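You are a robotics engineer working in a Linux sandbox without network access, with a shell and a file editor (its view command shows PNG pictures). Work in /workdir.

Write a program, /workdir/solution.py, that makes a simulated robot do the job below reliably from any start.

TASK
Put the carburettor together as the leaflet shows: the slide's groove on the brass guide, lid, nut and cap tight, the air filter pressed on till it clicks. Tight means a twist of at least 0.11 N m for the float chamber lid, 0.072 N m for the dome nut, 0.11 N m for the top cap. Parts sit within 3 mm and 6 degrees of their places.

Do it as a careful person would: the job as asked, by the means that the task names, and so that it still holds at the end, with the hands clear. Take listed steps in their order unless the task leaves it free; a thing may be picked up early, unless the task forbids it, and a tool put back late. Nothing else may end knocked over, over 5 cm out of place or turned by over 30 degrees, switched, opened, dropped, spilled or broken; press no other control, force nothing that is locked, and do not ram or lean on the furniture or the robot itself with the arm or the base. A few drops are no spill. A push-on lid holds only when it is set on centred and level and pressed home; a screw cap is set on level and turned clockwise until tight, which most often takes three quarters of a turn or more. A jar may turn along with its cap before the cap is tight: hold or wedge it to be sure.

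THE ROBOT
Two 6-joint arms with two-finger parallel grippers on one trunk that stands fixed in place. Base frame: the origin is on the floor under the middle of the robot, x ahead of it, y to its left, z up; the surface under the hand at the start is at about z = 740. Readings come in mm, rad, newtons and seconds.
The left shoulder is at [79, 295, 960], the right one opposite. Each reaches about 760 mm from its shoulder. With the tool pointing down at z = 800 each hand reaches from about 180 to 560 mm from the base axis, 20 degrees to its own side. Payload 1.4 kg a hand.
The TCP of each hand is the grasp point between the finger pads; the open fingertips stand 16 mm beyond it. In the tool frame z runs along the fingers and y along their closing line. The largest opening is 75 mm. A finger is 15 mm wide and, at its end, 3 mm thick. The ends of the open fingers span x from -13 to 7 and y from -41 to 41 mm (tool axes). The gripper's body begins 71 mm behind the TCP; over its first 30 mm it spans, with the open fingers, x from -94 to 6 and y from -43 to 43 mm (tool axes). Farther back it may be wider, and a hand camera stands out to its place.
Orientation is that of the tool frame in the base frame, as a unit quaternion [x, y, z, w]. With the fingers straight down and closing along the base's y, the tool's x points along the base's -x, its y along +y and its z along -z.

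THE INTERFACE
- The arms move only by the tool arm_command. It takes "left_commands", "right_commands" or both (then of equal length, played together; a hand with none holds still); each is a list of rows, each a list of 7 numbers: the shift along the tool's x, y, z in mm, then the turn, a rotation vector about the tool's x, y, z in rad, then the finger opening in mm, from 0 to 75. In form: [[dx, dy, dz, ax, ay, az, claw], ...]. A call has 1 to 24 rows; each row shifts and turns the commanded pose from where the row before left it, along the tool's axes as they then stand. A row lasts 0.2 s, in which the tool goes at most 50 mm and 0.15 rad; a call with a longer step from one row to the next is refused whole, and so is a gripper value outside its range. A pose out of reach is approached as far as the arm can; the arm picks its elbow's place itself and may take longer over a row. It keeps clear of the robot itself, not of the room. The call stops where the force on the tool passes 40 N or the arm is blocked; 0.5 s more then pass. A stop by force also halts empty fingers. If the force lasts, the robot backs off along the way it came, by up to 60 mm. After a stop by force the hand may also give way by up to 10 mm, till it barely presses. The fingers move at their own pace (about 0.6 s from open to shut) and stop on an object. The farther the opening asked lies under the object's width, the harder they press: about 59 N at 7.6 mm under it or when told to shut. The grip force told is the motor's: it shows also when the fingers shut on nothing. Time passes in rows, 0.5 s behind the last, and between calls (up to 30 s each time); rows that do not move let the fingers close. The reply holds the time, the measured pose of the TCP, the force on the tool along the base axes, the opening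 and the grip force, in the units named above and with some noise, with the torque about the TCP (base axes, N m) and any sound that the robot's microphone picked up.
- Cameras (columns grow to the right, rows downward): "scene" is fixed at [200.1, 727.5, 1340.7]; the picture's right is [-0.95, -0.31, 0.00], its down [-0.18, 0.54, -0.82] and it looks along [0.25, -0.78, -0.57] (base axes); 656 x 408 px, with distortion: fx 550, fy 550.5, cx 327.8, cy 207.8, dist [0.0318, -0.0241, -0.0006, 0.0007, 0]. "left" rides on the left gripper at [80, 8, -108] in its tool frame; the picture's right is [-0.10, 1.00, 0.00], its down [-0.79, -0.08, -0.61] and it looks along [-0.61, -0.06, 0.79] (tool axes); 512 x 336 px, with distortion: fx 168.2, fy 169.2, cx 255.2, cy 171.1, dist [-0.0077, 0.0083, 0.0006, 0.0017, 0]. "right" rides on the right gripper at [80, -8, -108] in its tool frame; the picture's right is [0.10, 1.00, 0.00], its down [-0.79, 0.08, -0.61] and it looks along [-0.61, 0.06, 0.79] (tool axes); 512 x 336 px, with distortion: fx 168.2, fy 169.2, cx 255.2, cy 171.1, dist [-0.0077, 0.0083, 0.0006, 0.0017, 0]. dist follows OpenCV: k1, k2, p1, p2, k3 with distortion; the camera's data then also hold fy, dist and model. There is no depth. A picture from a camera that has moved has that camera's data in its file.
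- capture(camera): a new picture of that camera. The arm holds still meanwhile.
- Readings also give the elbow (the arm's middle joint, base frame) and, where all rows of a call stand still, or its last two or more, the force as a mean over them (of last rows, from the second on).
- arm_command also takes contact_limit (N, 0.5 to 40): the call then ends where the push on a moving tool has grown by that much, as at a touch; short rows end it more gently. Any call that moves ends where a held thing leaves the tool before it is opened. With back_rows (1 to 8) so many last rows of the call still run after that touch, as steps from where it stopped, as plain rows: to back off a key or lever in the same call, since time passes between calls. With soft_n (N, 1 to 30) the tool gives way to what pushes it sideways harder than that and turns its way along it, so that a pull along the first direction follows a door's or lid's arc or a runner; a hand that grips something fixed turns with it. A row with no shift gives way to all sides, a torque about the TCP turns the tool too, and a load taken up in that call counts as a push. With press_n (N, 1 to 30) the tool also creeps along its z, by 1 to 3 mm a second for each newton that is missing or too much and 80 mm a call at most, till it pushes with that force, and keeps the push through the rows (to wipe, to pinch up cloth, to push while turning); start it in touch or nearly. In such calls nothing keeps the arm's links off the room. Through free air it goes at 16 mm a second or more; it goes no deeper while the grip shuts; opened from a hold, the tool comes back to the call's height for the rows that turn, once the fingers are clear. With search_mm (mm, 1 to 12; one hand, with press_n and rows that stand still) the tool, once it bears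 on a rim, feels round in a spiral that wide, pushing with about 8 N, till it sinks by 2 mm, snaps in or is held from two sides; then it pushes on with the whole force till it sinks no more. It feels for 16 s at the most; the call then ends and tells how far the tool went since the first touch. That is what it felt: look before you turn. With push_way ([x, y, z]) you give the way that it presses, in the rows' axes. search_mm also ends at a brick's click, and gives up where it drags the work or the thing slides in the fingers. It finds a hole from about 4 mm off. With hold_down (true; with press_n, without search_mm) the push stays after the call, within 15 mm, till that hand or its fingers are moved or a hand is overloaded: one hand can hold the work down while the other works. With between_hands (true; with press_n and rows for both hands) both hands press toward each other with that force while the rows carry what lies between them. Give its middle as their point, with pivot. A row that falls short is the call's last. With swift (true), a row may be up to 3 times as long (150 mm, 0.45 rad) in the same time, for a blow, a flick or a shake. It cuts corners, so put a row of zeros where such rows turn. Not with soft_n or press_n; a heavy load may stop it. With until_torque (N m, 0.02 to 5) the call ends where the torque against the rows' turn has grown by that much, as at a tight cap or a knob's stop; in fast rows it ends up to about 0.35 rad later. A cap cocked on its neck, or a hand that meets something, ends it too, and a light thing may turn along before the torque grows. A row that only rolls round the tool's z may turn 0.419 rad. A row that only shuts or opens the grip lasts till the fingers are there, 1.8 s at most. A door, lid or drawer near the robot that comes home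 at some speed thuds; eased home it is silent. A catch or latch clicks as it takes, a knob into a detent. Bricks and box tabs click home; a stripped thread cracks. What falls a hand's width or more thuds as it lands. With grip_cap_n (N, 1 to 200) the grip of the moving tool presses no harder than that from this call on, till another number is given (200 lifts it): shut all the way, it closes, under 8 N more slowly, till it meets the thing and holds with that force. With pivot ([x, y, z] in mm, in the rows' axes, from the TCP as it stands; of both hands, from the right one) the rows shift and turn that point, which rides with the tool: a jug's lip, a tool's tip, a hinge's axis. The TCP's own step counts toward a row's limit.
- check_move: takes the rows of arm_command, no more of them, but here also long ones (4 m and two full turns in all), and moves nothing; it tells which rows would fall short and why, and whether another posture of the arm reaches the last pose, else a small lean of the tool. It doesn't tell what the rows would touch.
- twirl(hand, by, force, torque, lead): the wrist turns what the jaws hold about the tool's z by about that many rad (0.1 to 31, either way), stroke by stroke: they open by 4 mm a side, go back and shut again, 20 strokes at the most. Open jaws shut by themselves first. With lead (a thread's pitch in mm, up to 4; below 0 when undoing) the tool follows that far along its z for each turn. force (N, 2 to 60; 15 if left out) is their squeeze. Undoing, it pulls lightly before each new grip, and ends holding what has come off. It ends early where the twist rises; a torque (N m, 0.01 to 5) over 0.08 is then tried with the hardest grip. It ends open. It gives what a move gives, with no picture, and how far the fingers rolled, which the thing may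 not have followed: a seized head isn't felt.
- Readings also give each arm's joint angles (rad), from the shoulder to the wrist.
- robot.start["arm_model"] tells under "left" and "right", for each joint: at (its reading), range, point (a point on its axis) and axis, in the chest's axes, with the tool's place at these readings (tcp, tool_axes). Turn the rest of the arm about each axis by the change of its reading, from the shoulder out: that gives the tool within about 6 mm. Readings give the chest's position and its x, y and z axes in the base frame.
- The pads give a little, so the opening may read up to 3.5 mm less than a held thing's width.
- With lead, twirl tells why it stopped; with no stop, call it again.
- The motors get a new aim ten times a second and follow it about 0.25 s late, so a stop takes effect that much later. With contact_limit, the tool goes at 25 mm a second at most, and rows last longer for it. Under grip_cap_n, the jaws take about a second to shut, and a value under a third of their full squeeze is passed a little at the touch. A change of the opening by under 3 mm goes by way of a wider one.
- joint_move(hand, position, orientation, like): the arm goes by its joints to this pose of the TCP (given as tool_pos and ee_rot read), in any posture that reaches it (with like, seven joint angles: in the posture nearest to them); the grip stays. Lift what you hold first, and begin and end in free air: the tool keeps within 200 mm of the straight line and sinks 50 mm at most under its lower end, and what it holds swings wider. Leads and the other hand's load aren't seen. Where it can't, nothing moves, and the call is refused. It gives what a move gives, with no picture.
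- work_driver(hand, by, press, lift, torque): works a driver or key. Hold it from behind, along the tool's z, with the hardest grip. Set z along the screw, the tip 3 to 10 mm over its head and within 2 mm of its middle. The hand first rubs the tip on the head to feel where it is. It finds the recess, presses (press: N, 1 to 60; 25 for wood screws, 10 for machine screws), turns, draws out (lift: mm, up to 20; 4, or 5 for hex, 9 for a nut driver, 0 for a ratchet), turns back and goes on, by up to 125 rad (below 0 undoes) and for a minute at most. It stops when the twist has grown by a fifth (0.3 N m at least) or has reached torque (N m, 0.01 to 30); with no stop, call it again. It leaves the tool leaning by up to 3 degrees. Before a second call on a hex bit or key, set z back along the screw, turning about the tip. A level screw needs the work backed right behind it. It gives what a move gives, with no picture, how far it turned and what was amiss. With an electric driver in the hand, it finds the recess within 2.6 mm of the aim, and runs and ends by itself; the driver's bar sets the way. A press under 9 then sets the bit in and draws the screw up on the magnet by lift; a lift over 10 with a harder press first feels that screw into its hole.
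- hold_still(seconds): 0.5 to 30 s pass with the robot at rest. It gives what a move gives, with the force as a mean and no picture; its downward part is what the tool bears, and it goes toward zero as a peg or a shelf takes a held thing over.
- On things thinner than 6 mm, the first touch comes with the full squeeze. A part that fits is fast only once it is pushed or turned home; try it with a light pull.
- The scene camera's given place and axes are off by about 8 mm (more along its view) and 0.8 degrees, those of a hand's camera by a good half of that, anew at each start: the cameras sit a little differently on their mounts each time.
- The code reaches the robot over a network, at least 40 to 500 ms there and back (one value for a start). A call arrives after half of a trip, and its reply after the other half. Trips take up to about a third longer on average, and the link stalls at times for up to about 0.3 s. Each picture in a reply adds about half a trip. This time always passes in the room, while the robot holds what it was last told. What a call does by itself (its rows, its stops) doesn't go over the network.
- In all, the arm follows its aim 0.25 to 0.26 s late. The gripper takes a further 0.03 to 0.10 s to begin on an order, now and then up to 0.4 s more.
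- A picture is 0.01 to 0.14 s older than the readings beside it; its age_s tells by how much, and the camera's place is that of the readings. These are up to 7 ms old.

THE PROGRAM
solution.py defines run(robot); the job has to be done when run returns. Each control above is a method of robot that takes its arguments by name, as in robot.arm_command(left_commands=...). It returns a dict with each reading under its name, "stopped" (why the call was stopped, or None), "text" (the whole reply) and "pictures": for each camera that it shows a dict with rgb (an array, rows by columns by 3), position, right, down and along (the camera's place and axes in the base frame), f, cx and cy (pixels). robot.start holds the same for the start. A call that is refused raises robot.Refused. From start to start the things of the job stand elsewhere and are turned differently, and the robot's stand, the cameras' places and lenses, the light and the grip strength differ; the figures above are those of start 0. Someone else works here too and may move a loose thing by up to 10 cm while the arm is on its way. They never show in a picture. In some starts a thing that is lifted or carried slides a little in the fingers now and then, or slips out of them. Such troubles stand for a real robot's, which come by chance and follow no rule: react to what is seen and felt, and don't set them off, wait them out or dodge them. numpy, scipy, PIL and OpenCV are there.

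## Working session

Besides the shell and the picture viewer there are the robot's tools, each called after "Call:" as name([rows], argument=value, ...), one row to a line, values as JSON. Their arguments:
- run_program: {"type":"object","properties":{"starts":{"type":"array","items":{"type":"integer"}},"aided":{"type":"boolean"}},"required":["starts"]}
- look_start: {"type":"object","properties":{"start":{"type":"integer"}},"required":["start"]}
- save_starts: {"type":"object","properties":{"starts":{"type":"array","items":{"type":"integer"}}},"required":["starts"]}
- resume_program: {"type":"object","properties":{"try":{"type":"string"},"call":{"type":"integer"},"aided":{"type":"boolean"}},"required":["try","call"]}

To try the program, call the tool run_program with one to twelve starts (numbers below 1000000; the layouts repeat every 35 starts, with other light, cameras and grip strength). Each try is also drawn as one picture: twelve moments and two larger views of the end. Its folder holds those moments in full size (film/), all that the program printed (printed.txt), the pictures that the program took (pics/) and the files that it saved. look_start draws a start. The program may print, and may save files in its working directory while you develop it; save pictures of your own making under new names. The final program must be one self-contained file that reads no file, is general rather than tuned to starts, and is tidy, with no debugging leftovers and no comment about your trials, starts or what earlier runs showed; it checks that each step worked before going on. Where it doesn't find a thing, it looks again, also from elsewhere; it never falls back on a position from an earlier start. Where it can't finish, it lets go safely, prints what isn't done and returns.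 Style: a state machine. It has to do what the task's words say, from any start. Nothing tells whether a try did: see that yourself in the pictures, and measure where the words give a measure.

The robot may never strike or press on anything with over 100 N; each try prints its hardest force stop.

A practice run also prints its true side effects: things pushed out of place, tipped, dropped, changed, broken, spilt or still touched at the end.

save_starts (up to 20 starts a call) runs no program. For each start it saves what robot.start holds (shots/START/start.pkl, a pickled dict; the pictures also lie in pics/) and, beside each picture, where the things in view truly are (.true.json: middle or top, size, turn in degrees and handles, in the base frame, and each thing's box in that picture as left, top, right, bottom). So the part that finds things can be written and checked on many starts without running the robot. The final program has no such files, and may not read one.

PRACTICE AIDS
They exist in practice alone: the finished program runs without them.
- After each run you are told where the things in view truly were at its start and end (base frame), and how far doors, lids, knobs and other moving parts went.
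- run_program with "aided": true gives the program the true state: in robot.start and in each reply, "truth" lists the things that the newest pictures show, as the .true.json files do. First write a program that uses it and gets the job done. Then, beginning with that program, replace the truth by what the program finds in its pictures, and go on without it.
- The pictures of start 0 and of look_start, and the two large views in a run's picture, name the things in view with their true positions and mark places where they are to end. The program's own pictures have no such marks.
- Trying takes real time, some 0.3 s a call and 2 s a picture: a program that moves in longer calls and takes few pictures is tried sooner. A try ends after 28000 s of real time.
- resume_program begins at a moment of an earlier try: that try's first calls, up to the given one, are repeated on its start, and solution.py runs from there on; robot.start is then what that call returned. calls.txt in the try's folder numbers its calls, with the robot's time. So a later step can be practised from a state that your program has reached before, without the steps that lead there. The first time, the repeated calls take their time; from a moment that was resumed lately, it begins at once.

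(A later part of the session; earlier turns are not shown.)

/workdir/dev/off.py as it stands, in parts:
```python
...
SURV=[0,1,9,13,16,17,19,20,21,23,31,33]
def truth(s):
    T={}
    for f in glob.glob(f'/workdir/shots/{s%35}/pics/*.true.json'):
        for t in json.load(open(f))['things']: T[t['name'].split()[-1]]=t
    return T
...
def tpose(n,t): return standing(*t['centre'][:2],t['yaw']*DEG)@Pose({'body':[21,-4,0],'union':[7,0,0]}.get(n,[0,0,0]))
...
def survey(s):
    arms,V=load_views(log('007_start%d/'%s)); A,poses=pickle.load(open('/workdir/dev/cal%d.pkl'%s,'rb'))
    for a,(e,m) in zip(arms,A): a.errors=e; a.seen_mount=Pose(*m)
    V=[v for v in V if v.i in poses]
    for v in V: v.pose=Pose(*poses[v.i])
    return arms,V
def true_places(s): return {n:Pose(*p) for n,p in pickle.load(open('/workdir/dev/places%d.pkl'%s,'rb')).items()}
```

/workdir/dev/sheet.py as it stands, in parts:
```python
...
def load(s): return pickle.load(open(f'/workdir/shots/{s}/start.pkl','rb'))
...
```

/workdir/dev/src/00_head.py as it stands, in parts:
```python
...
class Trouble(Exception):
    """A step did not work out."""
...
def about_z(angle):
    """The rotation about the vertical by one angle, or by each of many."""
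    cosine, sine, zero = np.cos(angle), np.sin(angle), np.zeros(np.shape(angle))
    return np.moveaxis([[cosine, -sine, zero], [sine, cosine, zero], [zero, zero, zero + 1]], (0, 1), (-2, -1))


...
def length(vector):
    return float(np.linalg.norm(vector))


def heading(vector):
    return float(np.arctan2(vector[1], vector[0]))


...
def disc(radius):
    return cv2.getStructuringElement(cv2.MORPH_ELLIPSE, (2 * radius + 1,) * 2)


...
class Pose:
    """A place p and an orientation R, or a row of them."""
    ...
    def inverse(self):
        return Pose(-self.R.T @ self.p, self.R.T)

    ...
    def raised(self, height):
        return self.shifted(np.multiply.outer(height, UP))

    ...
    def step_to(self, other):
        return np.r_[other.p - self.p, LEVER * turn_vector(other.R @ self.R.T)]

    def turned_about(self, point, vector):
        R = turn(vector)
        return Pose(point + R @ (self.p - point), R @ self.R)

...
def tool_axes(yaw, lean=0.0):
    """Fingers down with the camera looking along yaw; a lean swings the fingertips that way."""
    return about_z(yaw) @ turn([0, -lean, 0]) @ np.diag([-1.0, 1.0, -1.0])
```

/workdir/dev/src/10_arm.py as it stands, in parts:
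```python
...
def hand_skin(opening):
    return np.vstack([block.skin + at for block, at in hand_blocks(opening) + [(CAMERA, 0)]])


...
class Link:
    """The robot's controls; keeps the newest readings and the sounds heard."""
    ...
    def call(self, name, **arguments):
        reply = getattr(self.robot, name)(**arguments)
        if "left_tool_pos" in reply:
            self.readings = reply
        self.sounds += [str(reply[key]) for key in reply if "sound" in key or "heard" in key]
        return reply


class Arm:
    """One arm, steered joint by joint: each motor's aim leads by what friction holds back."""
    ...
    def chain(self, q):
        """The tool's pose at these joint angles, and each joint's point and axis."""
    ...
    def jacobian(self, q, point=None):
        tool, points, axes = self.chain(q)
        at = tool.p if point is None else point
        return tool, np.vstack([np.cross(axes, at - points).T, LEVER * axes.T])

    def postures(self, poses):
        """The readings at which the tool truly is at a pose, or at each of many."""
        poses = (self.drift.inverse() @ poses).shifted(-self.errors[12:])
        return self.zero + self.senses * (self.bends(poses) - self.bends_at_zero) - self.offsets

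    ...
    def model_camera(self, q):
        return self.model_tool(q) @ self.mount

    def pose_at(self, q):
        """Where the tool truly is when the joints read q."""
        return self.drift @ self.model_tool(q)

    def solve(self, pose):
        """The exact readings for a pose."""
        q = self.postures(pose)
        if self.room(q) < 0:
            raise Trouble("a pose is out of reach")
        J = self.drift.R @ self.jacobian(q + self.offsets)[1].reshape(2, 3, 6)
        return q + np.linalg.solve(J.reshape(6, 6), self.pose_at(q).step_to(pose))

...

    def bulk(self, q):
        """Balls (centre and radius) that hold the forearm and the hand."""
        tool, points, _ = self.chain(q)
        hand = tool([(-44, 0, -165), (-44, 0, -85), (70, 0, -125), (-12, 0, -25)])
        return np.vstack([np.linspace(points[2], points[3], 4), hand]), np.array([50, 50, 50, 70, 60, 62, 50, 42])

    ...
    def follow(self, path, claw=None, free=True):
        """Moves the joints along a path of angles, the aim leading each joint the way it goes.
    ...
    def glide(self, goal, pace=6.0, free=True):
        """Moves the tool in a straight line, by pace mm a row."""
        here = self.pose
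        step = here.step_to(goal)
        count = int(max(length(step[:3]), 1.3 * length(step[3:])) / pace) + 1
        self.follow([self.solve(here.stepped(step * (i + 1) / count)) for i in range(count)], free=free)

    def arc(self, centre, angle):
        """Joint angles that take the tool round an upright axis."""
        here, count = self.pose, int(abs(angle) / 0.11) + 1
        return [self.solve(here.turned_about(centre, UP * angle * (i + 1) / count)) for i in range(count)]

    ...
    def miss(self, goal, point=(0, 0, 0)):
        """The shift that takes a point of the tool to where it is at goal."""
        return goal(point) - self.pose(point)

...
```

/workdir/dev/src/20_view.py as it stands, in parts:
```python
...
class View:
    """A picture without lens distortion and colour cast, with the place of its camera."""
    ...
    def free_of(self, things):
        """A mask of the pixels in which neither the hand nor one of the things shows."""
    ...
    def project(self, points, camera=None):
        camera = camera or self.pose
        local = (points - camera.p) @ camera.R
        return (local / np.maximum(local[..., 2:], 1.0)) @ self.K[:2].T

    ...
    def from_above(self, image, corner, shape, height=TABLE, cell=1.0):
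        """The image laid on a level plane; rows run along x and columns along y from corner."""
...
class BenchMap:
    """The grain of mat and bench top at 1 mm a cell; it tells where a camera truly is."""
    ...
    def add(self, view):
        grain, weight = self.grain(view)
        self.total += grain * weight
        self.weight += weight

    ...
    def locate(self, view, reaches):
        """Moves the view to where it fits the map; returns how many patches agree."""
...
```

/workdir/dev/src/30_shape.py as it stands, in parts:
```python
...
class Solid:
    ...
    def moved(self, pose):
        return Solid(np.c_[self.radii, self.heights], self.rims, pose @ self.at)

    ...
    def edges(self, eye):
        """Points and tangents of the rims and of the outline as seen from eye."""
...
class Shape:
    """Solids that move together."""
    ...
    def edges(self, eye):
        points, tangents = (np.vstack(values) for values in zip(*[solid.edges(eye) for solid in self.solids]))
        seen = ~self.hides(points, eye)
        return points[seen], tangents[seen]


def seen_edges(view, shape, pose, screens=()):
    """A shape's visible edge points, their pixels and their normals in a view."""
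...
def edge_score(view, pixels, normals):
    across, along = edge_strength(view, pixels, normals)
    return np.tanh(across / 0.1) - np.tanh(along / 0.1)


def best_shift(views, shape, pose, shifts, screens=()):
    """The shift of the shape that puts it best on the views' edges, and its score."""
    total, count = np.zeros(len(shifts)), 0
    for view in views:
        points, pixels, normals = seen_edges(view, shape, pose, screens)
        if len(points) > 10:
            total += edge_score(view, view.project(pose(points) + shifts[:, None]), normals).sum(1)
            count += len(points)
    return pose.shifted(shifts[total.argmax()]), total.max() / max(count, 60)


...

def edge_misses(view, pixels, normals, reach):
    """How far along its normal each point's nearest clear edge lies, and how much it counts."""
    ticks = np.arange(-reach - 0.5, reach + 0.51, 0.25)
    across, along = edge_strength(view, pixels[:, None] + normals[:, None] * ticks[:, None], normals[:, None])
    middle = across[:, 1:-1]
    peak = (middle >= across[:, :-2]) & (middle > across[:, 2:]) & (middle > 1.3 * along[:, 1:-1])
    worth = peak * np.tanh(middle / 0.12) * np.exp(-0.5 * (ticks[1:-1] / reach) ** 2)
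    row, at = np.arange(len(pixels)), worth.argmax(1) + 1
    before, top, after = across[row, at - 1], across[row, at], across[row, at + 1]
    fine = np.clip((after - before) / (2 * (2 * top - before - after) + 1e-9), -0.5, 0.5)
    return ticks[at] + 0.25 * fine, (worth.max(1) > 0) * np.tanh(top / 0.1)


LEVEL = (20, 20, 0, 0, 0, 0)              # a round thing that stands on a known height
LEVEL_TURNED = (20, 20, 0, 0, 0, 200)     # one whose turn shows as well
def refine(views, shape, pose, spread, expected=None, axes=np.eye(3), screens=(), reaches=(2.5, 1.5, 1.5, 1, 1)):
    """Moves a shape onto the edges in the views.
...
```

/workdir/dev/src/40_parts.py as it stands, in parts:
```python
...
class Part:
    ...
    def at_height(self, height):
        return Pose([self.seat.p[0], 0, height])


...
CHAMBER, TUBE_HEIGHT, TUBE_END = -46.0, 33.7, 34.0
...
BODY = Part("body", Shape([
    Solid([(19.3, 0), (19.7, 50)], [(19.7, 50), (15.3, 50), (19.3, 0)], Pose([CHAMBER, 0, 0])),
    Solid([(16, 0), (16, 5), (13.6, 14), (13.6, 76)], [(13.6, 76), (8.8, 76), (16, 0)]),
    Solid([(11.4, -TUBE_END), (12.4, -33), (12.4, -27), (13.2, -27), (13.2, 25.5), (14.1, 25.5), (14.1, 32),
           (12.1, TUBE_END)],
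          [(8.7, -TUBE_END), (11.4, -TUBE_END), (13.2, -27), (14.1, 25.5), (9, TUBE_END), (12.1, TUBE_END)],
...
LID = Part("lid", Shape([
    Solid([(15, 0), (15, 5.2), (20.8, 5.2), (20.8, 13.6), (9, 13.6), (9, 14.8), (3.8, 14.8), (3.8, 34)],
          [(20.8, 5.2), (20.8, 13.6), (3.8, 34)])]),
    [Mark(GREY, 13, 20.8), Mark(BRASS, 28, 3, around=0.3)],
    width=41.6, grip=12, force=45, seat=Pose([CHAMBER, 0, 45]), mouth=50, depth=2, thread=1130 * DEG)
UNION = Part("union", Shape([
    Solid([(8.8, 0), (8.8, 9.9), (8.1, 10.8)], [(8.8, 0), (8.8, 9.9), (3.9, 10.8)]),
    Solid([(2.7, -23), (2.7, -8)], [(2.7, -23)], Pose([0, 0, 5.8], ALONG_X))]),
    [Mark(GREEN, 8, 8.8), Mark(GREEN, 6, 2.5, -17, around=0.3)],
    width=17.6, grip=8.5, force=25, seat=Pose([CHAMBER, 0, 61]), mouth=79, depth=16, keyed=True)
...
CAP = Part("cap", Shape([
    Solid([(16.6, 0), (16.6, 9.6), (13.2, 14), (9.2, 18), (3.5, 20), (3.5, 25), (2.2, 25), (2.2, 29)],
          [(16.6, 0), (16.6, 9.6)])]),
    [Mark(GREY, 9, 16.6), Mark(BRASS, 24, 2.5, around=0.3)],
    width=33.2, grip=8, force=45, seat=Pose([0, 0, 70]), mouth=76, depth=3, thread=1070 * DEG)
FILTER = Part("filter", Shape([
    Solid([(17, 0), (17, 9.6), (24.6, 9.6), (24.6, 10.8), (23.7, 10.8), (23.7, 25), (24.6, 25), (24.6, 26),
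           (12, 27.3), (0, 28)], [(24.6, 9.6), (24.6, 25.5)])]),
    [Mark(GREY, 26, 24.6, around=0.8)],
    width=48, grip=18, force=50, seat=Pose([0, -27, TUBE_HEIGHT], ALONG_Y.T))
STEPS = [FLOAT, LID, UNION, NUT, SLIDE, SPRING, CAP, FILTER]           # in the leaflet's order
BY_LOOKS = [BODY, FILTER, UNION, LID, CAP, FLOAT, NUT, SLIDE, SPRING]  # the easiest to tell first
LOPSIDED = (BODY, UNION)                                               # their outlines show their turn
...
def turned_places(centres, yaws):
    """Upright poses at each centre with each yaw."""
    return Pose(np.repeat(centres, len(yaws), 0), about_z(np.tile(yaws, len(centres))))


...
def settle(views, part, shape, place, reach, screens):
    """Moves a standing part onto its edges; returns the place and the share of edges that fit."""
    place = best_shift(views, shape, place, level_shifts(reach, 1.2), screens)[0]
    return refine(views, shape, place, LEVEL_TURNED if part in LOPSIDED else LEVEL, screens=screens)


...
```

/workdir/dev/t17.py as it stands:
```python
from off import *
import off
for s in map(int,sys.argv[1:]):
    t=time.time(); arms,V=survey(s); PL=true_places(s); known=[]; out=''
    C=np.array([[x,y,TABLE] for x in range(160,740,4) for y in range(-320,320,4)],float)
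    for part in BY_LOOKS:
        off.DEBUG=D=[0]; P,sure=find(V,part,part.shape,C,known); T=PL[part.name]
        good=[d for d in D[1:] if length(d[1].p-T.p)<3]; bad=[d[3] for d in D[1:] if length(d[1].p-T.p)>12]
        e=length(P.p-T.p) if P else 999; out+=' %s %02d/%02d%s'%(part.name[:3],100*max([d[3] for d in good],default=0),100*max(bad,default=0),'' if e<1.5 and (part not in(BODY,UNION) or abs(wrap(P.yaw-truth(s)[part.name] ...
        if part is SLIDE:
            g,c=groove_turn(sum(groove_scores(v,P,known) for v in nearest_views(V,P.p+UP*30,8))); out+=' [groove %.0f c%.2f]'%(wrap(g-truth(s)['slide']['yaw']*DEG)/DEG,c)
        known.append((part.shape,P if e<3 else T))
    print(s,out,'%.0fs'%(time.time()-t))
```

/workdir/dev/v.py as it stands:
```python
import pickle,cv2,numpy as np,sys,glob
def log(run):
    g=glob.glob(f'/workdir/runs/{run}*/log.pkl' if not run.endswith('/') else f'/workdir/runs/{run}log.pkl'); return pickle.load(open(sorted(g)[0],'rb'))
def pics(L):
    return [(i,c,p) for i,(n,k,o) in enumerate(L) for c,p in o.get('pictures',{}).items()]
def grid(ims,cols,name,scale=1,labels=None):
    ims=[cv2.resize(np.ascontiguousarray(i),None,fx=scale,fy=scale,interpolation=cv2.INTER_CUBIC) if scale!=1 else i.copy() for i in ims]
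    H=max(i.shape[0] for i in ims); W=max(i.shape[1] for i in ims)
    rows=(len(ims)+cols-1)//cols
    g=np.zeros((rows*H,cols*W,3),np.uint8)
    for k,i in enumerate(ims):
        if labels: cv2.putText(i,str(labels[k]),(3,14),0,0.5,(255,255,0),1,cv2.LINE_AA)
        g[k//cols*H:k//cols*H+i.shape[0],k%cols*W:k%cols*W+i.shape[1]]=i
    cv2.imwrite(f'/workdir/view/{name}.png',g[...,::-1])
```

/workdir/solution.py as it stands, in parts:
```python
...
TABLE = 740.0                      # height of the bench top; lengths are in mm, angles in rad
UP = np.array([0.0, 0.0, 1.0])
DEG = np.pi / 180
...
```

View /workdir/view/a.png

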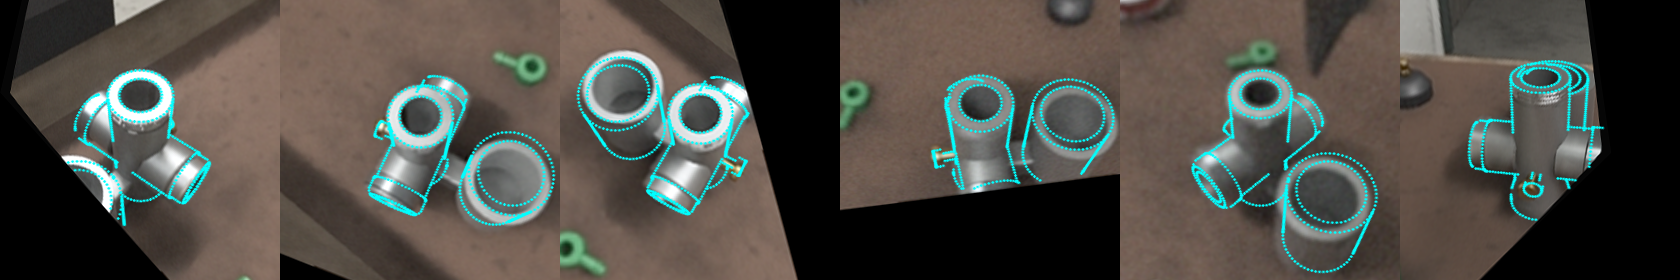

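```bash
cd /workdir/dev; python - <<'E'
p='src/30_shape.py'; s=open(p).read()
a=s.index("def best_shift("); b=s.index("def edge_misses(")
s=s[:a]+'''def best_of(views, shape, pose, others, screens=()):
    """Of poses near the given one, that which puts the shape best on the views' edges."""
    total = np.zeros(len(others.p))
    for view in views:
        points, _, normals = seen_edges(view, shape, pose, screens)
        if len(points) > 10:
            total += edge_score(view, view.project(others(points)), normals).sum(1)
    return others[total.argmax()] if total.any() else pose


def shifted_by(pose, shifts):
    return Pose(pose.p + shifts, np.tile(pose.R, (len(shifts), 1, 1)))


def turned_by(pose, angles, centre=None):
    """The pose turned by each angle about an upright axis through its own place, or through centre."""
    centre, R = pose.p if centre is None else centre, about_z(angles)
    return Pose(centre + R @ (pose.p - centre), R @ pose.R)


def level_shifts(reach, cell):
    ticks = np.arange(-reach, reach + cell / 2, cell)
    return np.array([[x, y, 0] for x in ticks for y in ticks if x * x + y * y <= 1.1 * reach * reach])


'''+s[b:]
open(p,'w').write(s)
p='src/40_parts.py'; s=open(p).read()
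s=s.replace('''    place = best_shift(views, shape, place, level_shifts(reach, 1.2), screens)[0]
    return refine(views, shape, place, LEVEL_TURNED if part in LOPSIDED else LEVEL, screens=screens)
''','''    place = best_of(views, shape, place, shifted_by(place, level_shifts(reach, 1.2)), screens)
    if part not in LOPSIDED:
        return refine(views, shape, place, LEVEL, screens=screens)
    place = best_of(views, shape, place, turned_by(place, np.arange(-12, 13) * DEG), screens)
    place = best_of(views, shape, place, shifted_by(place, level_shifts(2.4, 0.8)), screens)
    return refine(views, shape, place, LEVEL_TURNED, screens=screens)
''')
open(p,'w').write(s)
E
cat > src/50_bench.py <<'E'
# ---------------------------------------------------------------- what the robot knows of the bench

class Plan:
    """A plan view of the bench in cells; rows run along x and columns along y."""

    CORNER, CELL, SHAPE = np.array([40, -520]), 2, (420, 520)

    @classmethod
    def cells(cls, points):
        cells = np.clip(((points[..., :2] - cls.CORNER) / cls.CELL + 0.5).astype(int), 0, np.array(cls.SHAPE) - 1)
        return cells[..., 0], cells[..., 1]

    @classmethod
    def inside(cls, mask):
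        """How far each cell lies inside a mask, in mm."""
        return cls.CELL * cv2.distanceTransform(np.uint8(mask), cv2.DIST_L2, 5)

    @classmethod
    def hulls(cls, mask, least):
        """The convex hulls of those patches of a mask that cover more than least mm2."""
        filled = np.zeros(cls.SHAPE, np.uint8)
        mask = cv2.morphologyEx(np.uint8(mask), cv2.MORPH_OPEN, disc(3))
        for outline in cv2.findContours(mask, cv2.RETR_EXTERNAL, cv2.CHAIN_APPROX_SIMPLE)[0]:
            if cv2.contourArea(outline) * cls.CELL ** 2 > least:
                cv2.fillConvexPoly(filled, cv2.convexHull(outline), 1)
        return filled


def map_ground(views):
    """The mat's mask, and the heights of what is not bench: the leaflet leans back, the rest is low."""
    total, weight = np.zeros(Plan.SHAPE + (4,)), np.full(Plan.SHAPE + (1,), 1e-12)
    for view in views:
        layers = np.dstack([view.red, view.yellow, view.light, view.bench, view.free_of([])]).astype(np.float32)
        flat, depth = view.from_above(layers, Plan.CORNER, Plan.SHAPE, cell=Plan.CELL)
        worth = ((flat[..., 4] > 0.99) & (depth < 600))[..., None] / depth[..., None] ** 2
        total, weight = total + flat[..., :4] * worth, weight + worth
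    red, yellow, light, bench = np.moveaxis(total / weight, 2, 0)
    mat = Plan.hulls((bench > 0.6) & (red - yellow > 0.035), 30000)
    white = (np.hypot(red, yellow) < 0.15) & (light > np.median(light[mat > 0]) + 0.45) & (mat == 0)
    other = cv2.morphologyEx(np.uint8((bench < 0.5) & (mat == 0)), cv2.MORPH_OPEN, disc(14))
    other[:np.flatnonzero(mat.any(1)).min(initial=Plan.SHAPE[0]) + 15] = 0
    leaflet = np.minimum(1.9 * Plan.inside(Plan.hulls(white & (other > 0), 6000)), 270)
    return mat, np.float32(TABLE + np.maximum(leaflet, 55 * other))


class Relief:
    """How high things stand, widened by three margins."""

    MARGINS = TIGHT, FAIR, WIDE = 4, 8, 16

    def __init__(self, ground, things):
        self.heights = ground.copy()
        for shape, place in things:
            points = place(shape.skin)
            np.maximum.at(self.heights, Plan.cells(points), points[:, 2])
        self.widened = {margin: cv2.dilate(self.heights, disc(margin // Plan.CELL)) for margin in self.MARGINS}

    def gap(self, points, margin):
        """How far a set of points, or each of many sets, stays above everything."""
        return (points[..., 2] - self.widened[margin][Plan.cells(points)]).min(-1)

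    def hover(self, points):
        """By how much points must rise before they may swing about."""
        return 12 - self.gap(points, self.WIDE)


@dataclass
class Load:
    """A part in a hand; hold is its pose in the tool frame."""
    part: Part
    arm: Arm
    hold: Pose

    @property
    def pose(self):
        return self.arm.pose @ self.hold


NEAREST = 125.0     # least x of a hand: the robot's stand lies behind it


def gap_between(arm, q, other, other_q):
    (centres, radii), (other_centres, other_radii) = arm.bulk(q), other.bulk(other_q)
    return (np.linalg.norm(centres[:, None] - other_centres, axis=2) - radii[:, None] - other_radii).min()


class Bench:
    """The arms, the map and the places of the parts; moves the arms without touching anything."""

    def __init__(self, robot):
        self.link = Link(robot)
        self.arms = [Arm(self.link, side) for side in ("left", "right")]
        self.map = BenchMap()
        self.mat = None
        self.ground = np.full(Plan.SHAPE, TABLE, np.float32)
        self.places = {}                # of the parts that stand on the bench
        self.fitted = []
        self.assembly = BODY.shape
        self.load = None

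    def other(self, arm):
        return self.arms[arm is self.arms[0]]

    def shape(self, part):
        return self.assembly if part is BODY else part.shape

    def handle(self, part):
        """The width and the height at which a part is gripped."""
        if part is BODY and CAP in self.fitted:
            return CAP.width, CAP.seat.p[2] + CAP.grip
        return part.width, part.grip

    def set_fitted(self, parts):
        self.fitted = parts
        self.assembly = Shape(BODY.shape.solids
                              + [solid.moved(part.seat) for part in parts for solid in part.shape.solids])

    def things(self, but=None):
        return [(self.shape(part), place) for part, place in self.places.items() if part is not but]

    def screens(self, but=None):
        """What may hide a part from a camera."""
        held = [(self.shape(self.load.part), self.load.pose)] if self.load and self.load.part is not but else []
        return self.things(but) + held

    def relief(self, but=None):
        return Relief(self.ground, self.things(but))

    # -- looking

    def capture(self, arm):
        return View(self.link.call("capture", camera=arm.side)["pictures"][arm.side], arm)

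    def look(self, arm):
        """Takes a picture and corrects the arm's pose by the map."""
        view = self.capture(arm)
        if self.map.locate(view, (8, 4)):
            arm.drift = view.pose @ arm.model_camera(view.q).inverse()
            self.map.add(view)
        else: note('   not located') #dev
        return view

    # -- moving

    def skin(self, arm, claw):
        """The hand and its load in the tool frame."""
        if self.load and self.load.arm is arm:
            return np.vstack([hand_skin(arm.opening), self.load.hold(self.shape(self.load.part).skin[::3])])
        return hand_skin(max(arm.opening, claw or 0))

    def rise(self, arm, least=0.0):
        """Lifts the hand straight up till it may swing about, or as far as the arm reaches."""
        pose = arm.pose
        heights = np.arange(max(least, self.relief().hover(pose(self.skin(arm, None)))), 3, -3.0)
        heights = [height for height in heights if arm.room(arm.postures(pose.raised(height))) > 0.03]
        if heights:
            arm.glide(pose.raised(heights[0]), 7)

    def travel(self, arm, goal, claw=None, relief=None):
        """Swings the arm to a pose of the tool, arching over whatever is in the way."""
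        arm.drift = Pose()
        relief, skin, other = relief or self.relief(), self.skin(arm, claw), self.other(arm)
        other_q = other.q

        def room(q):
            points = arm.pose_at(q)(skin)
            return min(relief.gap(points, Relief.FAIR) - 6, points[:, 0].min() - NEAREST,
                       gap_between(arm, q, other, other_q) - 10)

        start, end = arm.q, arm.solve(goal)
        needed = min(room(start) - 1, room(end) - 1, 0)
        middle = arm.solve(Pose([340, 0.55 * arm.base[1], 880], tool_axes(0)))
        for by_way_of in ([], [middle]):
            for lift in (0, 0.03, 0.06, 0.1, 0.15, 0.22, 0.3):
                stops = [start] + [arm.lifted(q, lift) for q in [start, *by_way_of, end]] + [end]
                if all(room(q) >= needed for q in along(stops, 0.025)):
                    return arm.follow(along(stops, 0.09), claw)
        raise Trouble(f"the {arm.side} arm finds no free way")

    def park(self, arm, relief=None):
        goal = Pose([230, np.sign(arm.base[1]) * 300, 980], tool_axes(0))
        if length(arm.pose.step_to(goal)) > 40:
            self.travel(arm, goal, relief=relief)


def along(stops, pace):
    """Joint angles along a broken line, about pace apart, closer at its ends."""
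    marks = np.r_[0, np.cumsum(np.abs(np.diff(stops, axis=0)).sum(1) + 1e-6)]
    share = np.linspace(0, 1, int(marks[-1] / pace) + 4)[1:]
    share = 0.6 * share + 0.4 * share * share * (3 - 2 * share)
    return list(np.stack([np.interp(share * marks[-1], marks, joint) for joint in np.transpose(stops)], 1))


E
cat > src/60_plan.py <<'E'
# ---------------------------------------------------------------- planning

PAD = np.array([0, 0, 10.0])                 # where the pads bear, in the tool frame
YAWS = np.arange(24) * 15 * DEG
LEANS = np.array([0, 20, 35, 50]) * DEG      # leaning reaches farther; the filter is held at the last
LEAN_COSTS = np.array([0, 0.4, 0.9, 1.6])
SPARE = 24.0                                 # how much wider than a part the fingers come down
STROKE_SPARE = 14.0                          # how much wider they go back between two strokes
OWN_SIDE = 215.0                             # how far a hand may cross the middle: the other arm is parked there
PUSH_GAP = 20.0                              # between the filter's seat and the place from which it is aimed

# The body's footprint as discs (x, y, radius), and the hand that holds it by the engine end of its tube.
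FOOTPRINT = np.array([(0, 0, 25), (CHAMBER, 0, 22), (0, 22, 18), (0, -22, 18)])
BRACE = Pose([0, 23.7, 28], tool_axes(-90 * DEG, 40 * DEG)) @ Pose(-PAD)
BRACE_OPENING, BRACE_RUN = 42.0, 55.0


def grasps(height, lean):
    """Poses of the tool for each of YAWS, in the frame of a part that is gripped at a height."""
    R = tool_axes(YAWS, lean)
    return Pose(UP * max(height, 2 + 6 * np.cos(lean) + 7 * np.sin(lean)) - R @ PAD, R)


def push_grasp():
    return grasps(FILTER.grip, LEANS[-1])[18]


@dataclass
class Station:
    """A pose of a tool, and the height over it from which the arm may swing away."""
    arm: Arm
    pose: Pose
    hover: float


@dataclass
class Errand:
    """A part, where it is gripped, and the place on the mat that it goes to (None: onto the body)."""
    part: Part
    grasp: Station
    spot: Pose = None


class Planner:
    """Chooses arms, grasps and spots for the bench as it stands. Costs are tables by arm, lean and yaw."""

    def __init__(self, bench, part):
        self.bench, self.part = bench, part
        self.relief = bench.relief(but=part)
        self.width, self.grip = bench.handle(part)
        self.grasps = [grasps(self.grip, lean) for lean in LEANS]

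    def space(self, but):
        """How far each cell of the mat lies from its edge and from the things on it."""
        things = [(self.bench.shape(part), place) for part, place in self.bench.places.items() if part not in but]
        return Plan.inside((Relief(self.bench.ground, things).widened[Relief.TIGHT] < TABLE + 1) & (self.bench.mat > 0))

    def rate(self, arm, tools, opening, carried=None, least_hover=None):
        """The cost of each pose of the tool and the hover that it needs; carried is the load's skin there."""
        costs, hovers = arm.effort(tools), np.zeros(len(tools.p))
        live = np.flatnonzero(np.isfinite(costs))
        points = tools[live](hand_skin(opening))
        tight, fair, wide = (self.relief.gap(points, margin) < 0 for margin in Relief.MARGINS)
        astray = (points[..., 0].min(1) < NEAREST) | ((points[..., 1] * np.sign(arm.base[1])).min(1) < -OWN_SIDE)
        costs[live] += np.where(tight | astray, np.inf, 0.8 * fair + 0.3 * wide)
        if least_hover is not None:
            hovers[live] = np.maximum(self.relief.hover(points), max(least_hover, self.relief.hover(carried)))
            costs = costs + arm.effort(tools.raised(hovers)) / 2
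        return costs, hovers

    def standings(self, arm, place, holds):
        """Rates holding the part at a place on the bench."""
        skin = place(self.bench.shape(self.part).skin)
        return self.rate(arm, place @ holds, min(self.width + SPARE, 75), skin, 45)

    def spans(self, arm, body, holds):
        """The cost of starting a clockwise stroke at each yaw, and the stroke's greatest length."""
        costs = self.rate(arm, body @ self.part.seat @ holds, self.width + STROKE_SPARE)[0]
        stretch = np.cumsum([np.roll(costs, back) for back in range(9)], 0)
        steps = np.maximum(np.isfinite(stretch).sum(0) - 1, 0)
        mean = stretch[steps, np.arange(len(costs))] / (steps + 1)
        return np.where(steps >= 3, mean + 0.15 * (8 - steps), np.inf), steps * YAWS[1]

    def fittings(self, arm, body, holds):
        """Rates holding the part as deep in the body as the hand takes it."""
        part = self.part
        foot = body @ part.at_height(part.mouth - part.depth)
        costs, hovers = self.rate(arm, foot @ holds, self.width + STROKE_SPARE, foot(part.shape.skin), part.depth + 25)
        return costs + (self.spans(arm, body, holds)[0] if part.thread else 0), hovers

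    def table(self, rating, *arguments):
        """Costs and hovers of a rating for both arms and all grasps."""
        rated = np.array([[rating(arm, *arguments, holds) for holds in self.grasps] for arm in self.bench.arms])
        return rated[:, :, 0] + LEAN_COSTS[:, None], rated[:, :, 1]

    def fit_costs(self, body):
        if self.part is FILTER:
            costs = np.full((2, len(LEANS), len(YAWS)), np.inf)
            costs[:, -1] = [[self.push_cost(arm, body)] for arm in self.bench.arms]
            return costs
        costs = self.table(self.fittings, body)[0]
        costs[:, 1 if self.part.thread else 2:] = np.inf
        if self.part is UNION:
            costs[:, :, np.arange(len(YAWS)) % 12 > 0] = np.inf
        return costs

    # -- where the body has to stand

    def push_efforts(self, arm, bodies):
        pushing, bracing = FILTER.seat @ push_grasp(), BRACE
        waiting = FILTER.seat @ push_grasp().raised(PUSH_GAP)
        return (arm.effort(bodies @ pushing) + arm.effort(bodies @ waiting.raised(40)) + self.bench.other(arm).effort(
            bodies @ bracing) + self.bench.other(arm).effort(bodies @ bracing @ Pose([0, 0, -BRACE_RUN])))

    def push_cost(self, arm, body):
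        """The cost of pushing the filter on with one arm while the other holds the body."""
        other, effort = self.bench.other(arm), self.push_efforts(arm, body)
        if np.isinf(effort):
            return np.inf
        pushing, bracing = body @ FILTER.seat @ push_grasp(), body @ BRACE
        gap = gap_between(arm, arm.postures(pushing), other, other.postures(bracing))
        points = np.vstack([pushing(hand_skin(75)), bracing(hand_skin(BRACE_OPENING))])
        clear = Relief(self.bench.ground, []).gap(points, Relief.WIDE) > 0 and points[:, 0].min() > NEAREST + 20
        return effort + 0.02 * max(60 - gap, 0) if clear and gap > 20 else np.inf

    def work_efforts(self, step, bodies):
        """How awkward this step and the next ones are with the body at each of the places."""
        if step is FILTER:
            return np.min([self.push_efforts(arm, bodies) for arm in self.bench.arms], 0)
        efforts = []
        for arm in self.bench.arms:
            outward = np.arctan2(*(bodies.p - arm.base).T[1::-1])
            tools = [Pose(bodies([[x, 0, 150]])[:, 0], tool_axes(outward)) for x in (0, CHAMBER)]
            if LID not in self.bench.fitted:
                tools += [bodies @ LID.seat @ grasps(LID.grip + 40, 0)[yaw] for yaw in (9, 15)]
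            efforts.append(sum(arm.effort(tool) for tool in tools))
        return np.min(efforts, 0) + 0.2 * np.minimum(np.max(efforts, 0), 5)

    def room_for(self, step, bodies, space):
        """How far the body stays from other things, also when it turns along at the end of the next thread."""
        screwed = [part for part in STEPS[STEPS.index(step):] if part.thread][:1]
        discs = [FOOTPRINT * [1, 1, 0]]
        for part in screwed:
            discs += [part.seat.p + (discs[0] - part.seat.p) @ about_z(angle * DEG) for angle in (25, 50)]
        return (space[Plan.cells(bodies(np.vstack(discs)))] - np.tile(FOOTPRINT[:, 2], len(discs))).min(-1)

    def workable(self):
        """Whether the part can be fitted with the body where it stands."""
        body, costs = self.bench.places[BODY], self.fit_costs(self.bench.places[BODY])
        roomy = not self.part.thread or self.room_for(self.part, body, self.space([BODY, self.part])) > 0
        return roomy and (costs.min() < 4 if self.part is FILTER else costs[:, 0].min() < 3.5)

    # -- errands

    def picks(self):
        place = self.bench.places[self.part]
        costs, hovers = self.table(self.standings, place)
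        own = Relief(self.bench.ground, [(self.bench.shape(self.part), place)])
        for lean, holds in enumerate(self.grasps):
            costs[:, lean, own.gap((place @ holds)(hand_skin(self.width + 20)), Relief.TIGHT) < 0] = np.inf
        if self.part is UNION:
            costs[:, :, np.arange(len(YAWS)) % 12 > 0] = np.inf
        return costs, hovers

    def chained(self, costs, then):
        """The cost of each grasp with what follows it; a round part may be turned at will in between."""
        return costs + (then if self.part.keyed else then.min(2, keepdims=True))

    def errand(self, costs, hovers, spot=None):
        arm, lean, yaw = best = np.unravel_index(costs.argmin(), costs.shape)
        pose = self.bench.places[self.part] @ self.grasps[lean][yaw]
        return Errand(self.part, Station(self.bench.arms[arm], pose, hovers[best]), spot)

    def free_spots(self):
        """Places on the mat with room for the part, the handiest first."""
        spots = np.array([(x, y, TABLE) for x in range(240, 560, 20) for y in range(-200, 201, 20)], float)
        spots = spots[self.space([self.part])[Plan.cells(spots)] > self.bench.shape(self.part).radius + 14]
        return [Pose(spot) for spot in sorted(spots, key=lambda spot: np.hypot(spot[0] - 370, 0.7 * spot[1]))]

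    def part_errand(self):
        """Takes the part to the body, or first to a spot from which that can be done."""
        (picks, hovers), fits = self.picks(), self.fit_costs(self.bench.places[BODY])
        direct = self.chained(picks, fits)
        options = [(direct.min() - 3, direct, None)] if np.isfinite(direct.min()) else []
        for spot in self.free_spots():
            if len(options) >= 10 or direct.min() < 4:
                break
            there, best = self.table(self.standings, spot)[0], (np.inf, None, None)
            for steps, yaw in enumerate(YAWS if self.part.keyed else [0.0]):
                turned = np.roll(there, -steps, 2)
                first = self.chained(picks, turned)
                total = first.min() + self.chained(turned, fits).min()
                best = min(best, (total, first, spot @ Pose(R=about_z(yaw))), key=lambda option: option[0])
            options += [best] if np.isfinite(best[0]) else []
        if not options:
            raise Trouble(f"no arm can bring the {self.part.name} to the body")
        _, costs, spot = min(options, key=lambda option: option[0])
        return self.errand(costs, hovers, spot)

    def body_errand(self, step):
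        """Takes the body to where a step can be done, or at least nearer to the middle."""
        picks, hovers = self.picks()
        picks[:, -1] = np.inf
        centres = np.array([(x, y, TABLE) for x in range(290, 500, 10) for y in range(-180, 181, 10)], float)
        bodies = turned_places(centres, YAWS)
        room = self.room_for(step, bodies, self.space([BODY]))
        bodies, room = bodies[room > 5], room[room > 5]
        carry = np.min([picks[i, lean, yaw] + arm.effort(bodies @ self.grasps[lean][yaw].raised(45))
                        for i, arm in enumerate(self.bench.arms) for lean, yaw in np.argwhere(np.isfinite(picks[i]))]
                       + [np.full(len(room), np.inf)], 0)
        off_middle = np.hypot(bodies.p[:, 0] - 390, bodies.p[:, 1]) / 100
        ranks = np.minimum(self.work_efforts(step, bodies), 20 + 5 * off_middle) + carry / 3 + 2 / room
        for index in np.argsort(ranks)[:min(np.isfinite(ranks).sum(), 60)]:
            costs = self.chained(picks, self.table(self.standings, bodies[index])[0])
            if np.isfinite(costs.min()) and (step is not FILTER or ranks[index] > 20 or any(
                    self.push_cost(arm, bodies[index]) < 3.5 for arm in self.bench.arms)):
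                return self.errand(costs, hovers, bodies[index])
        raise Trouble("there is no spot for the body")

    # -- with the part in a hand

    def delivery(self, load, spot=None, any_turn=False):
        """The station that puts a held part on a spot or into the body, or None."""
        holds = turned_by(load.hold.inverse(), YAWS, np.zeros(3))
        if spot is None:
            holds = turned_by(load.hold.inverse(), YAWS - self.turn_of(load), np.zeros(3))
            place = self.bench.places[BODY] @ self.part.at_height(self.part.mouth - self.part.depth)
            costs, hovers = self.fittings(load.arm, self.bench.places[BODY], holds)
        else:
            place = spot
            costs, hovers = self.standings(load.arm, spot, holds)
        best = 0 if self.part.keyed and not any_turn else costs.argmin()
        return Station(load.arm, place @ holds[best], hovers[best]) if np.isfinite(costs[best]) else None

    def turn_of(self, load):
        """The turn of a round part's grasp, which is taken out so that its yaws count from the body's."""
        return 0.0 if self.part.keyed else heading(load.hold.R[1]) - np.pi / 2


E
python - <<'E'
p='/workdir/dev/src/10_arm.py'; s=open(p).read()
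s=s.replace('''    def bulk(self, q):''','''    def lifted(self, q, angle):
        """The posture with the shoulder raised by an angle and the hand kept upright as far as it goes."""
        return np.minimum(q + angle * np.array([0, -1, 0, 1, 0, 0]), np.maximum(self.range[:, 1] - 0.05, q))

    def bulk(self, q):''')
s=s.replace('''    def arc(self, centre, angle):''','''    def edge(self, goal, point, joints):
        """Moves a point of the tool a short way toward its goal with some joints; the others stay put."""
        q = self.q
        J = self.jacobian(q + self.offsets, self.chain(q + self.offsets)[0](point))[1][:, joints]
        weights = np.array([1, 1, 1, 0.2, 0.2, 0.2])
        step = np.zeros(6)
        step[joints] = np.linalg.lstsq(J * weights[:, None], np.r_[self.miss(goal, point), 0, 0, 0], rcond=None)[0]
        count = int(length(self.miss(goal, point)) / 2) + 1
        self.follow(list(np.linspace(q, q + step, count + 1)[1:]), free=False)

    def arc(self, centre, angle):''')
open(p,'w').write(s)
E
cat >> off.py <<'E'
def note(*a): pass
DEBUG=None
def bench_for(s,arms=None,V=None):
    if arms is None: arms,V=survey(s)
    B=Bench.__new__(Bench); B.link=arms[0].link; B.arms=arms; B.map=None; B.load=None; B.set_fitted([])
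    B.mat,B.ground=map_ground(V); PL=true_places(s); B.places={p:PL[p.name] for p in BY_LOOKS}; return B
E
cat > t18.py <<'E'
from off import *
ims=[]
for s in SURV:
    B=bench_for(s); R=B.relief(); h=(R.heights-TABLE)
    im=np.dstack([np.clip(h*2.5,0,255),B.mat*80+np.clip(h-100,0,170),B.mat*60]).astype(np.uint8)[::-1,::-1]; ims.append(cv2.resize(im,None,fx=.75,fy=.75))
    pickle.dump((B.mat,B.ground),open('ground%d.pkl'%s,'wb'))
grid(ims,4,'a',labels=SURV)
E
python t18.py; python t17.py 13 17
```

```text
13  bod 40/07 fil 62/09 uni 55/07 lid 26/04 cap 45/04 flo 49/04 nut 18/07 sli 42/07 [groove -1 c3.86] spr 33/04 9s
17  bod 34/15 fil 62/11 uni 54/07 lid 25/08 cap 47/06 flo 37/06 nut 28/07 sli 28/06 [groove 0 c1.37] spr 24/06 9s
```

View /workdir/view/a.png

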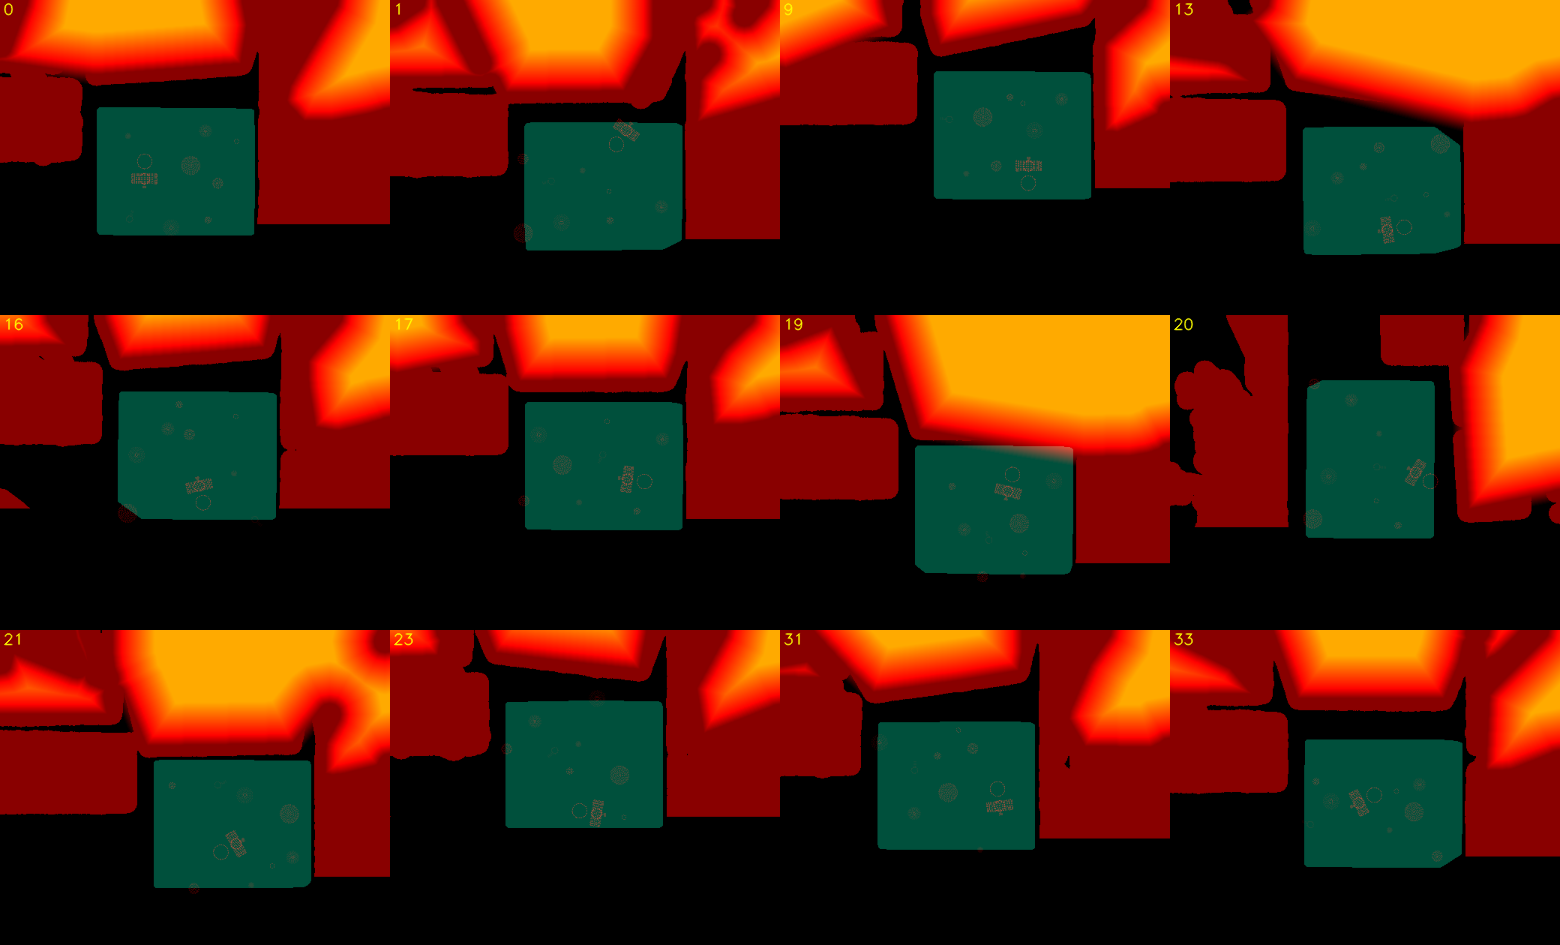

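```bash
cd /workdir/dev; python - <<'E'
p='src/50_bench.py'; s=open(p).read()
a=s.index("    @classmethod\n    def hulls("); b=s.index("def map_ground(")
s=s[:a]+'''    @classmethod
    def patches(cls, mask, least):
        """The outlines of those patches of a mask that cover more than least mm2."""
        mask = cv2.morphologyEx(np.uint8(mask), cv2.MORPH_OPEN, disc(3))
        outlines = cv2.findContours(mask, cv2.RETR_EXTERNAL, cv2.CHAIN_APPROX_SIMPLE)[0]
        return [outline for outline in outlines if cv2.contourArea(outline) * cls.CELL ** 2 > least]

    @classmethod
    def filled(cls, outline):
        return cv2.fillPoly(np.zeros(cls.SHAPE, np.uint8), [outline], 1) > 0


'''+s[b:]
a=s.index("    mat = Plan.hulls("); b=s.index("class Relief:")
s=s[:a]+'''    patches = Plan.patches((bench > 0.6) & (red - yellow > 0.035), 20000)
    if not patches:
        raise Trouble("the mat is not in sight")
    mat = Plan.filled(cv2.convexHull(max(patches, key=cv2.contourArea)))
    other = cv2.morphologyEx(np.uint8((bench < 0.5) & ~mat), cv2.MORPH_OPEN, disc(14))
    other[:np.flatnonzero(mat.any(1))[0] + 15] = 0
    heights = np.clip(1.5 * Plan.inside(other) - 20, 0, 55)
    white = (np.hypot(red, yellow) < 0.15) & (light > np.median(light[mat]) + 0.45)
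    off_mat = Plan.inside(~mat)
    for outline in Plan.patches(cv2.morphologyEx(np.uint8(white), cv2.MORPH_CLOSE, disc(10)) & other, 10000):
        leaflet = Plan.filled(outline)
        heights = np.maximum(heights, leaflet * np.minimum(1.9 * (off_mat - off_mat[leaflet].min() + 4), 270))
    return mat, np.float32(TABLE + heights)


'''+s[b:]
open(p,'w').write(s)
p='src/60_plan.py'; s=open(p).read()
s=s.replace("(self.bench.mat > 0)","self.bench.mat")
open(p,'w').write(s)
E
python t18.py
cat > t19.py <<'E'
# dry-run of the planner over the layouts
from off import *
import off
B=bench_for(0); G={s:pickle.load(open('ground%d.pkl'%s,'rb')) for s in SURV}
def layout(s):
    T=truth(s); B.set_fitted([])
    if s in G:
        B.mat,B.ground=G[s]; PL=true_places(s); B.places={p:PL[p.name] for p in BY_LOOKS}
        for p in (SLIDE,): B.places[p]=Pose(B.places[p].p,about_z(T[p.name]['yaw']*DEG))
        return
    B.places={p:tpose(p.name,T[p.name]) for p in BY_LOOKS}; c=np.array([P.p for P in B.places.values()]); m=(c.max(0)+c.min(0))/2
    X,Y=np.mgrid[:Plan.SHAPE[0],:Plan.SHAPE[1]]*2+Plan.CORNER[:,None,None]; B.mat=(abs(X-m[0])<170)&(abs(Y-m[1])<210)
    B.ground=np.float32(TABLE+np.clip(1.9*(X-(T['leaflet']['centre'][0]-96 if 'leaflet' in T and T['leaflet']['name'][0]=='c' else m[0]+230)),0,270))
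def tag(st): return '%s%d'%(st.arm.side[0].upper(),round((np.pi-st.pose.tilt)/DEG))
rng=np.random.default_rng(0)
for s in eval(sys.argv[1]):
    layout(s); out=''; t=time.time(); n=0
    try:
        for part in STEPS:
            for k in range(6):
                pl=Planner(B,part); e=pl.part_errand() if pl.workable() else Planner(B,BODY).body_errand(part); n+=1
                P=B.places.pop(e.part); L=Load(e.part,e.grasp.arm,e.grasp.pose.inverse()@P)
                if e.part is FILTER and e.spot is None: out+=' fil:'+tag(e.grasp); break
                st=Planner(B,e.part).delivery(L,e.spot); assert st,'no delivery '+e.part.name
                if e.spot is None:
                    out+=' %s:%s'%(part.name[:3],tag(st))
                    if part.thread:
                        pl=Planner(B,part); c,sp=pl.spans(L.arm,B.places[BODY],pl.grasps[0]); out+='/%d'%round(sp[c.argmin()]/DEG)
                        B.places[BODY]=B.places[BODY].turned_about(B.places[BODY](part.seat.p),-UP*rng.uniform(10,45)*DEG)
                    break
                B.places[e.part]=Q=st.pose@L.hold; out+=' (%s %s'%(e.part.name[:3],tag(st))+(' %d,%d/%d)'%(*Q.p[:2],Q.yaw/DEG) if e.part is BODY else ')')
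            else: raise Trouble('loop')
            B.set_fitted(B.fitted+[part])
    except (Trouble,AssertionError) as e: out+=' FAIL '+str(e)
    print(s,n,out,'%.0fs'%(time.time()-t),flush=True)
E
(python t19.py 'range(0,6)' 2>&1 | tail -12 &  python t19.py 'range(6,12)' 2>&1 | tail -12; wait)
```

```text
6 11  flo:R20 (bod R20 290,30/165) lid:L0/90 (uni L20) uni:R0 nut:R0/120 sli:R0 spr:R0 cap:R0/120 (bod L0 310,120/135) fil:L50 2s
7 12  flo:L20 (bod L0 380,180/165) lid:L0/90 (uni R0) uni:L0 (nut L35) nut:L0/120 sli:L0 spr:L20 cap:L0/120 (bod L0 370,150/150) fil:L50 1s
8 12  flo:L20 (lid R20) lid:L0/90 (uni L20) uni:R0 (nut L35) nut:L0/120 sli:L0 spr:L0 cap:L0/120 (bod L0 350,180/150) fil:L50 2s
9 13  flo:R0 (bod R0 400,-180/-165) lid:R0/90 (uni R50) uni:R0 nut:R0/120 (sli R35) sli:R0 spr:R20 (cap R20) cap:R0/120 (bod R0 420,-130/30) fil:R50 2s
10 10  (bod R35 360,150/90) flo:L0 lid:L0/90 uni:L0 nut:L0/120 sli:L0 spr:L0 cap:L0/120 (bod L0 360,170/150) fil:L50 1s
11 2  flo:R20 lid:L0/90 FAIL no arm can bring the union to the body 2s
0 11  flo:L0 lid:L0/90 uni:L0 nut:L0/120 sli:L0 (spr R0) spr:L0 (cap R20) cap:L0/120 (bod L0 330,180/150) fil:L50 1s
1 9  (flo L0) flo:R0 (bod R0 320,-10/-180) lid:R0/90 uni:R20 nut:R0/120 sli:R0 spr:R0 cap:R0/120 FAIL there is no spot for the body 3s
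2 9  flo:R20 (lid R0) lid:L0/45 uni:R20 nut:L0/120 sli:L0 spr:L0 cap:L0/120 fil:L50 1s
3 10  flo:R20 (bod R20 290,60/165) lid:L0/90 uni:R0 nut:L0/120 sli:R0 spr:L0 cap:L0/120 (bod L0 310,120/135) fil:L50 1s
4 10  flo:L20 (bod R0 290,-30/-165) lid:R0/90 uni:L0 nut:R0/120 sli:L0 spr:L0 cap:R0/120 (bod L0 300,170/150) fil:L50 2s
5 10  flo:R20 lid:R0/90 uni:R0 nut:R0/120 (sli R35) sli:R0 spr:R0 cap:R0/120 (bod R0 390,-170/29) fil:R50 1s
```

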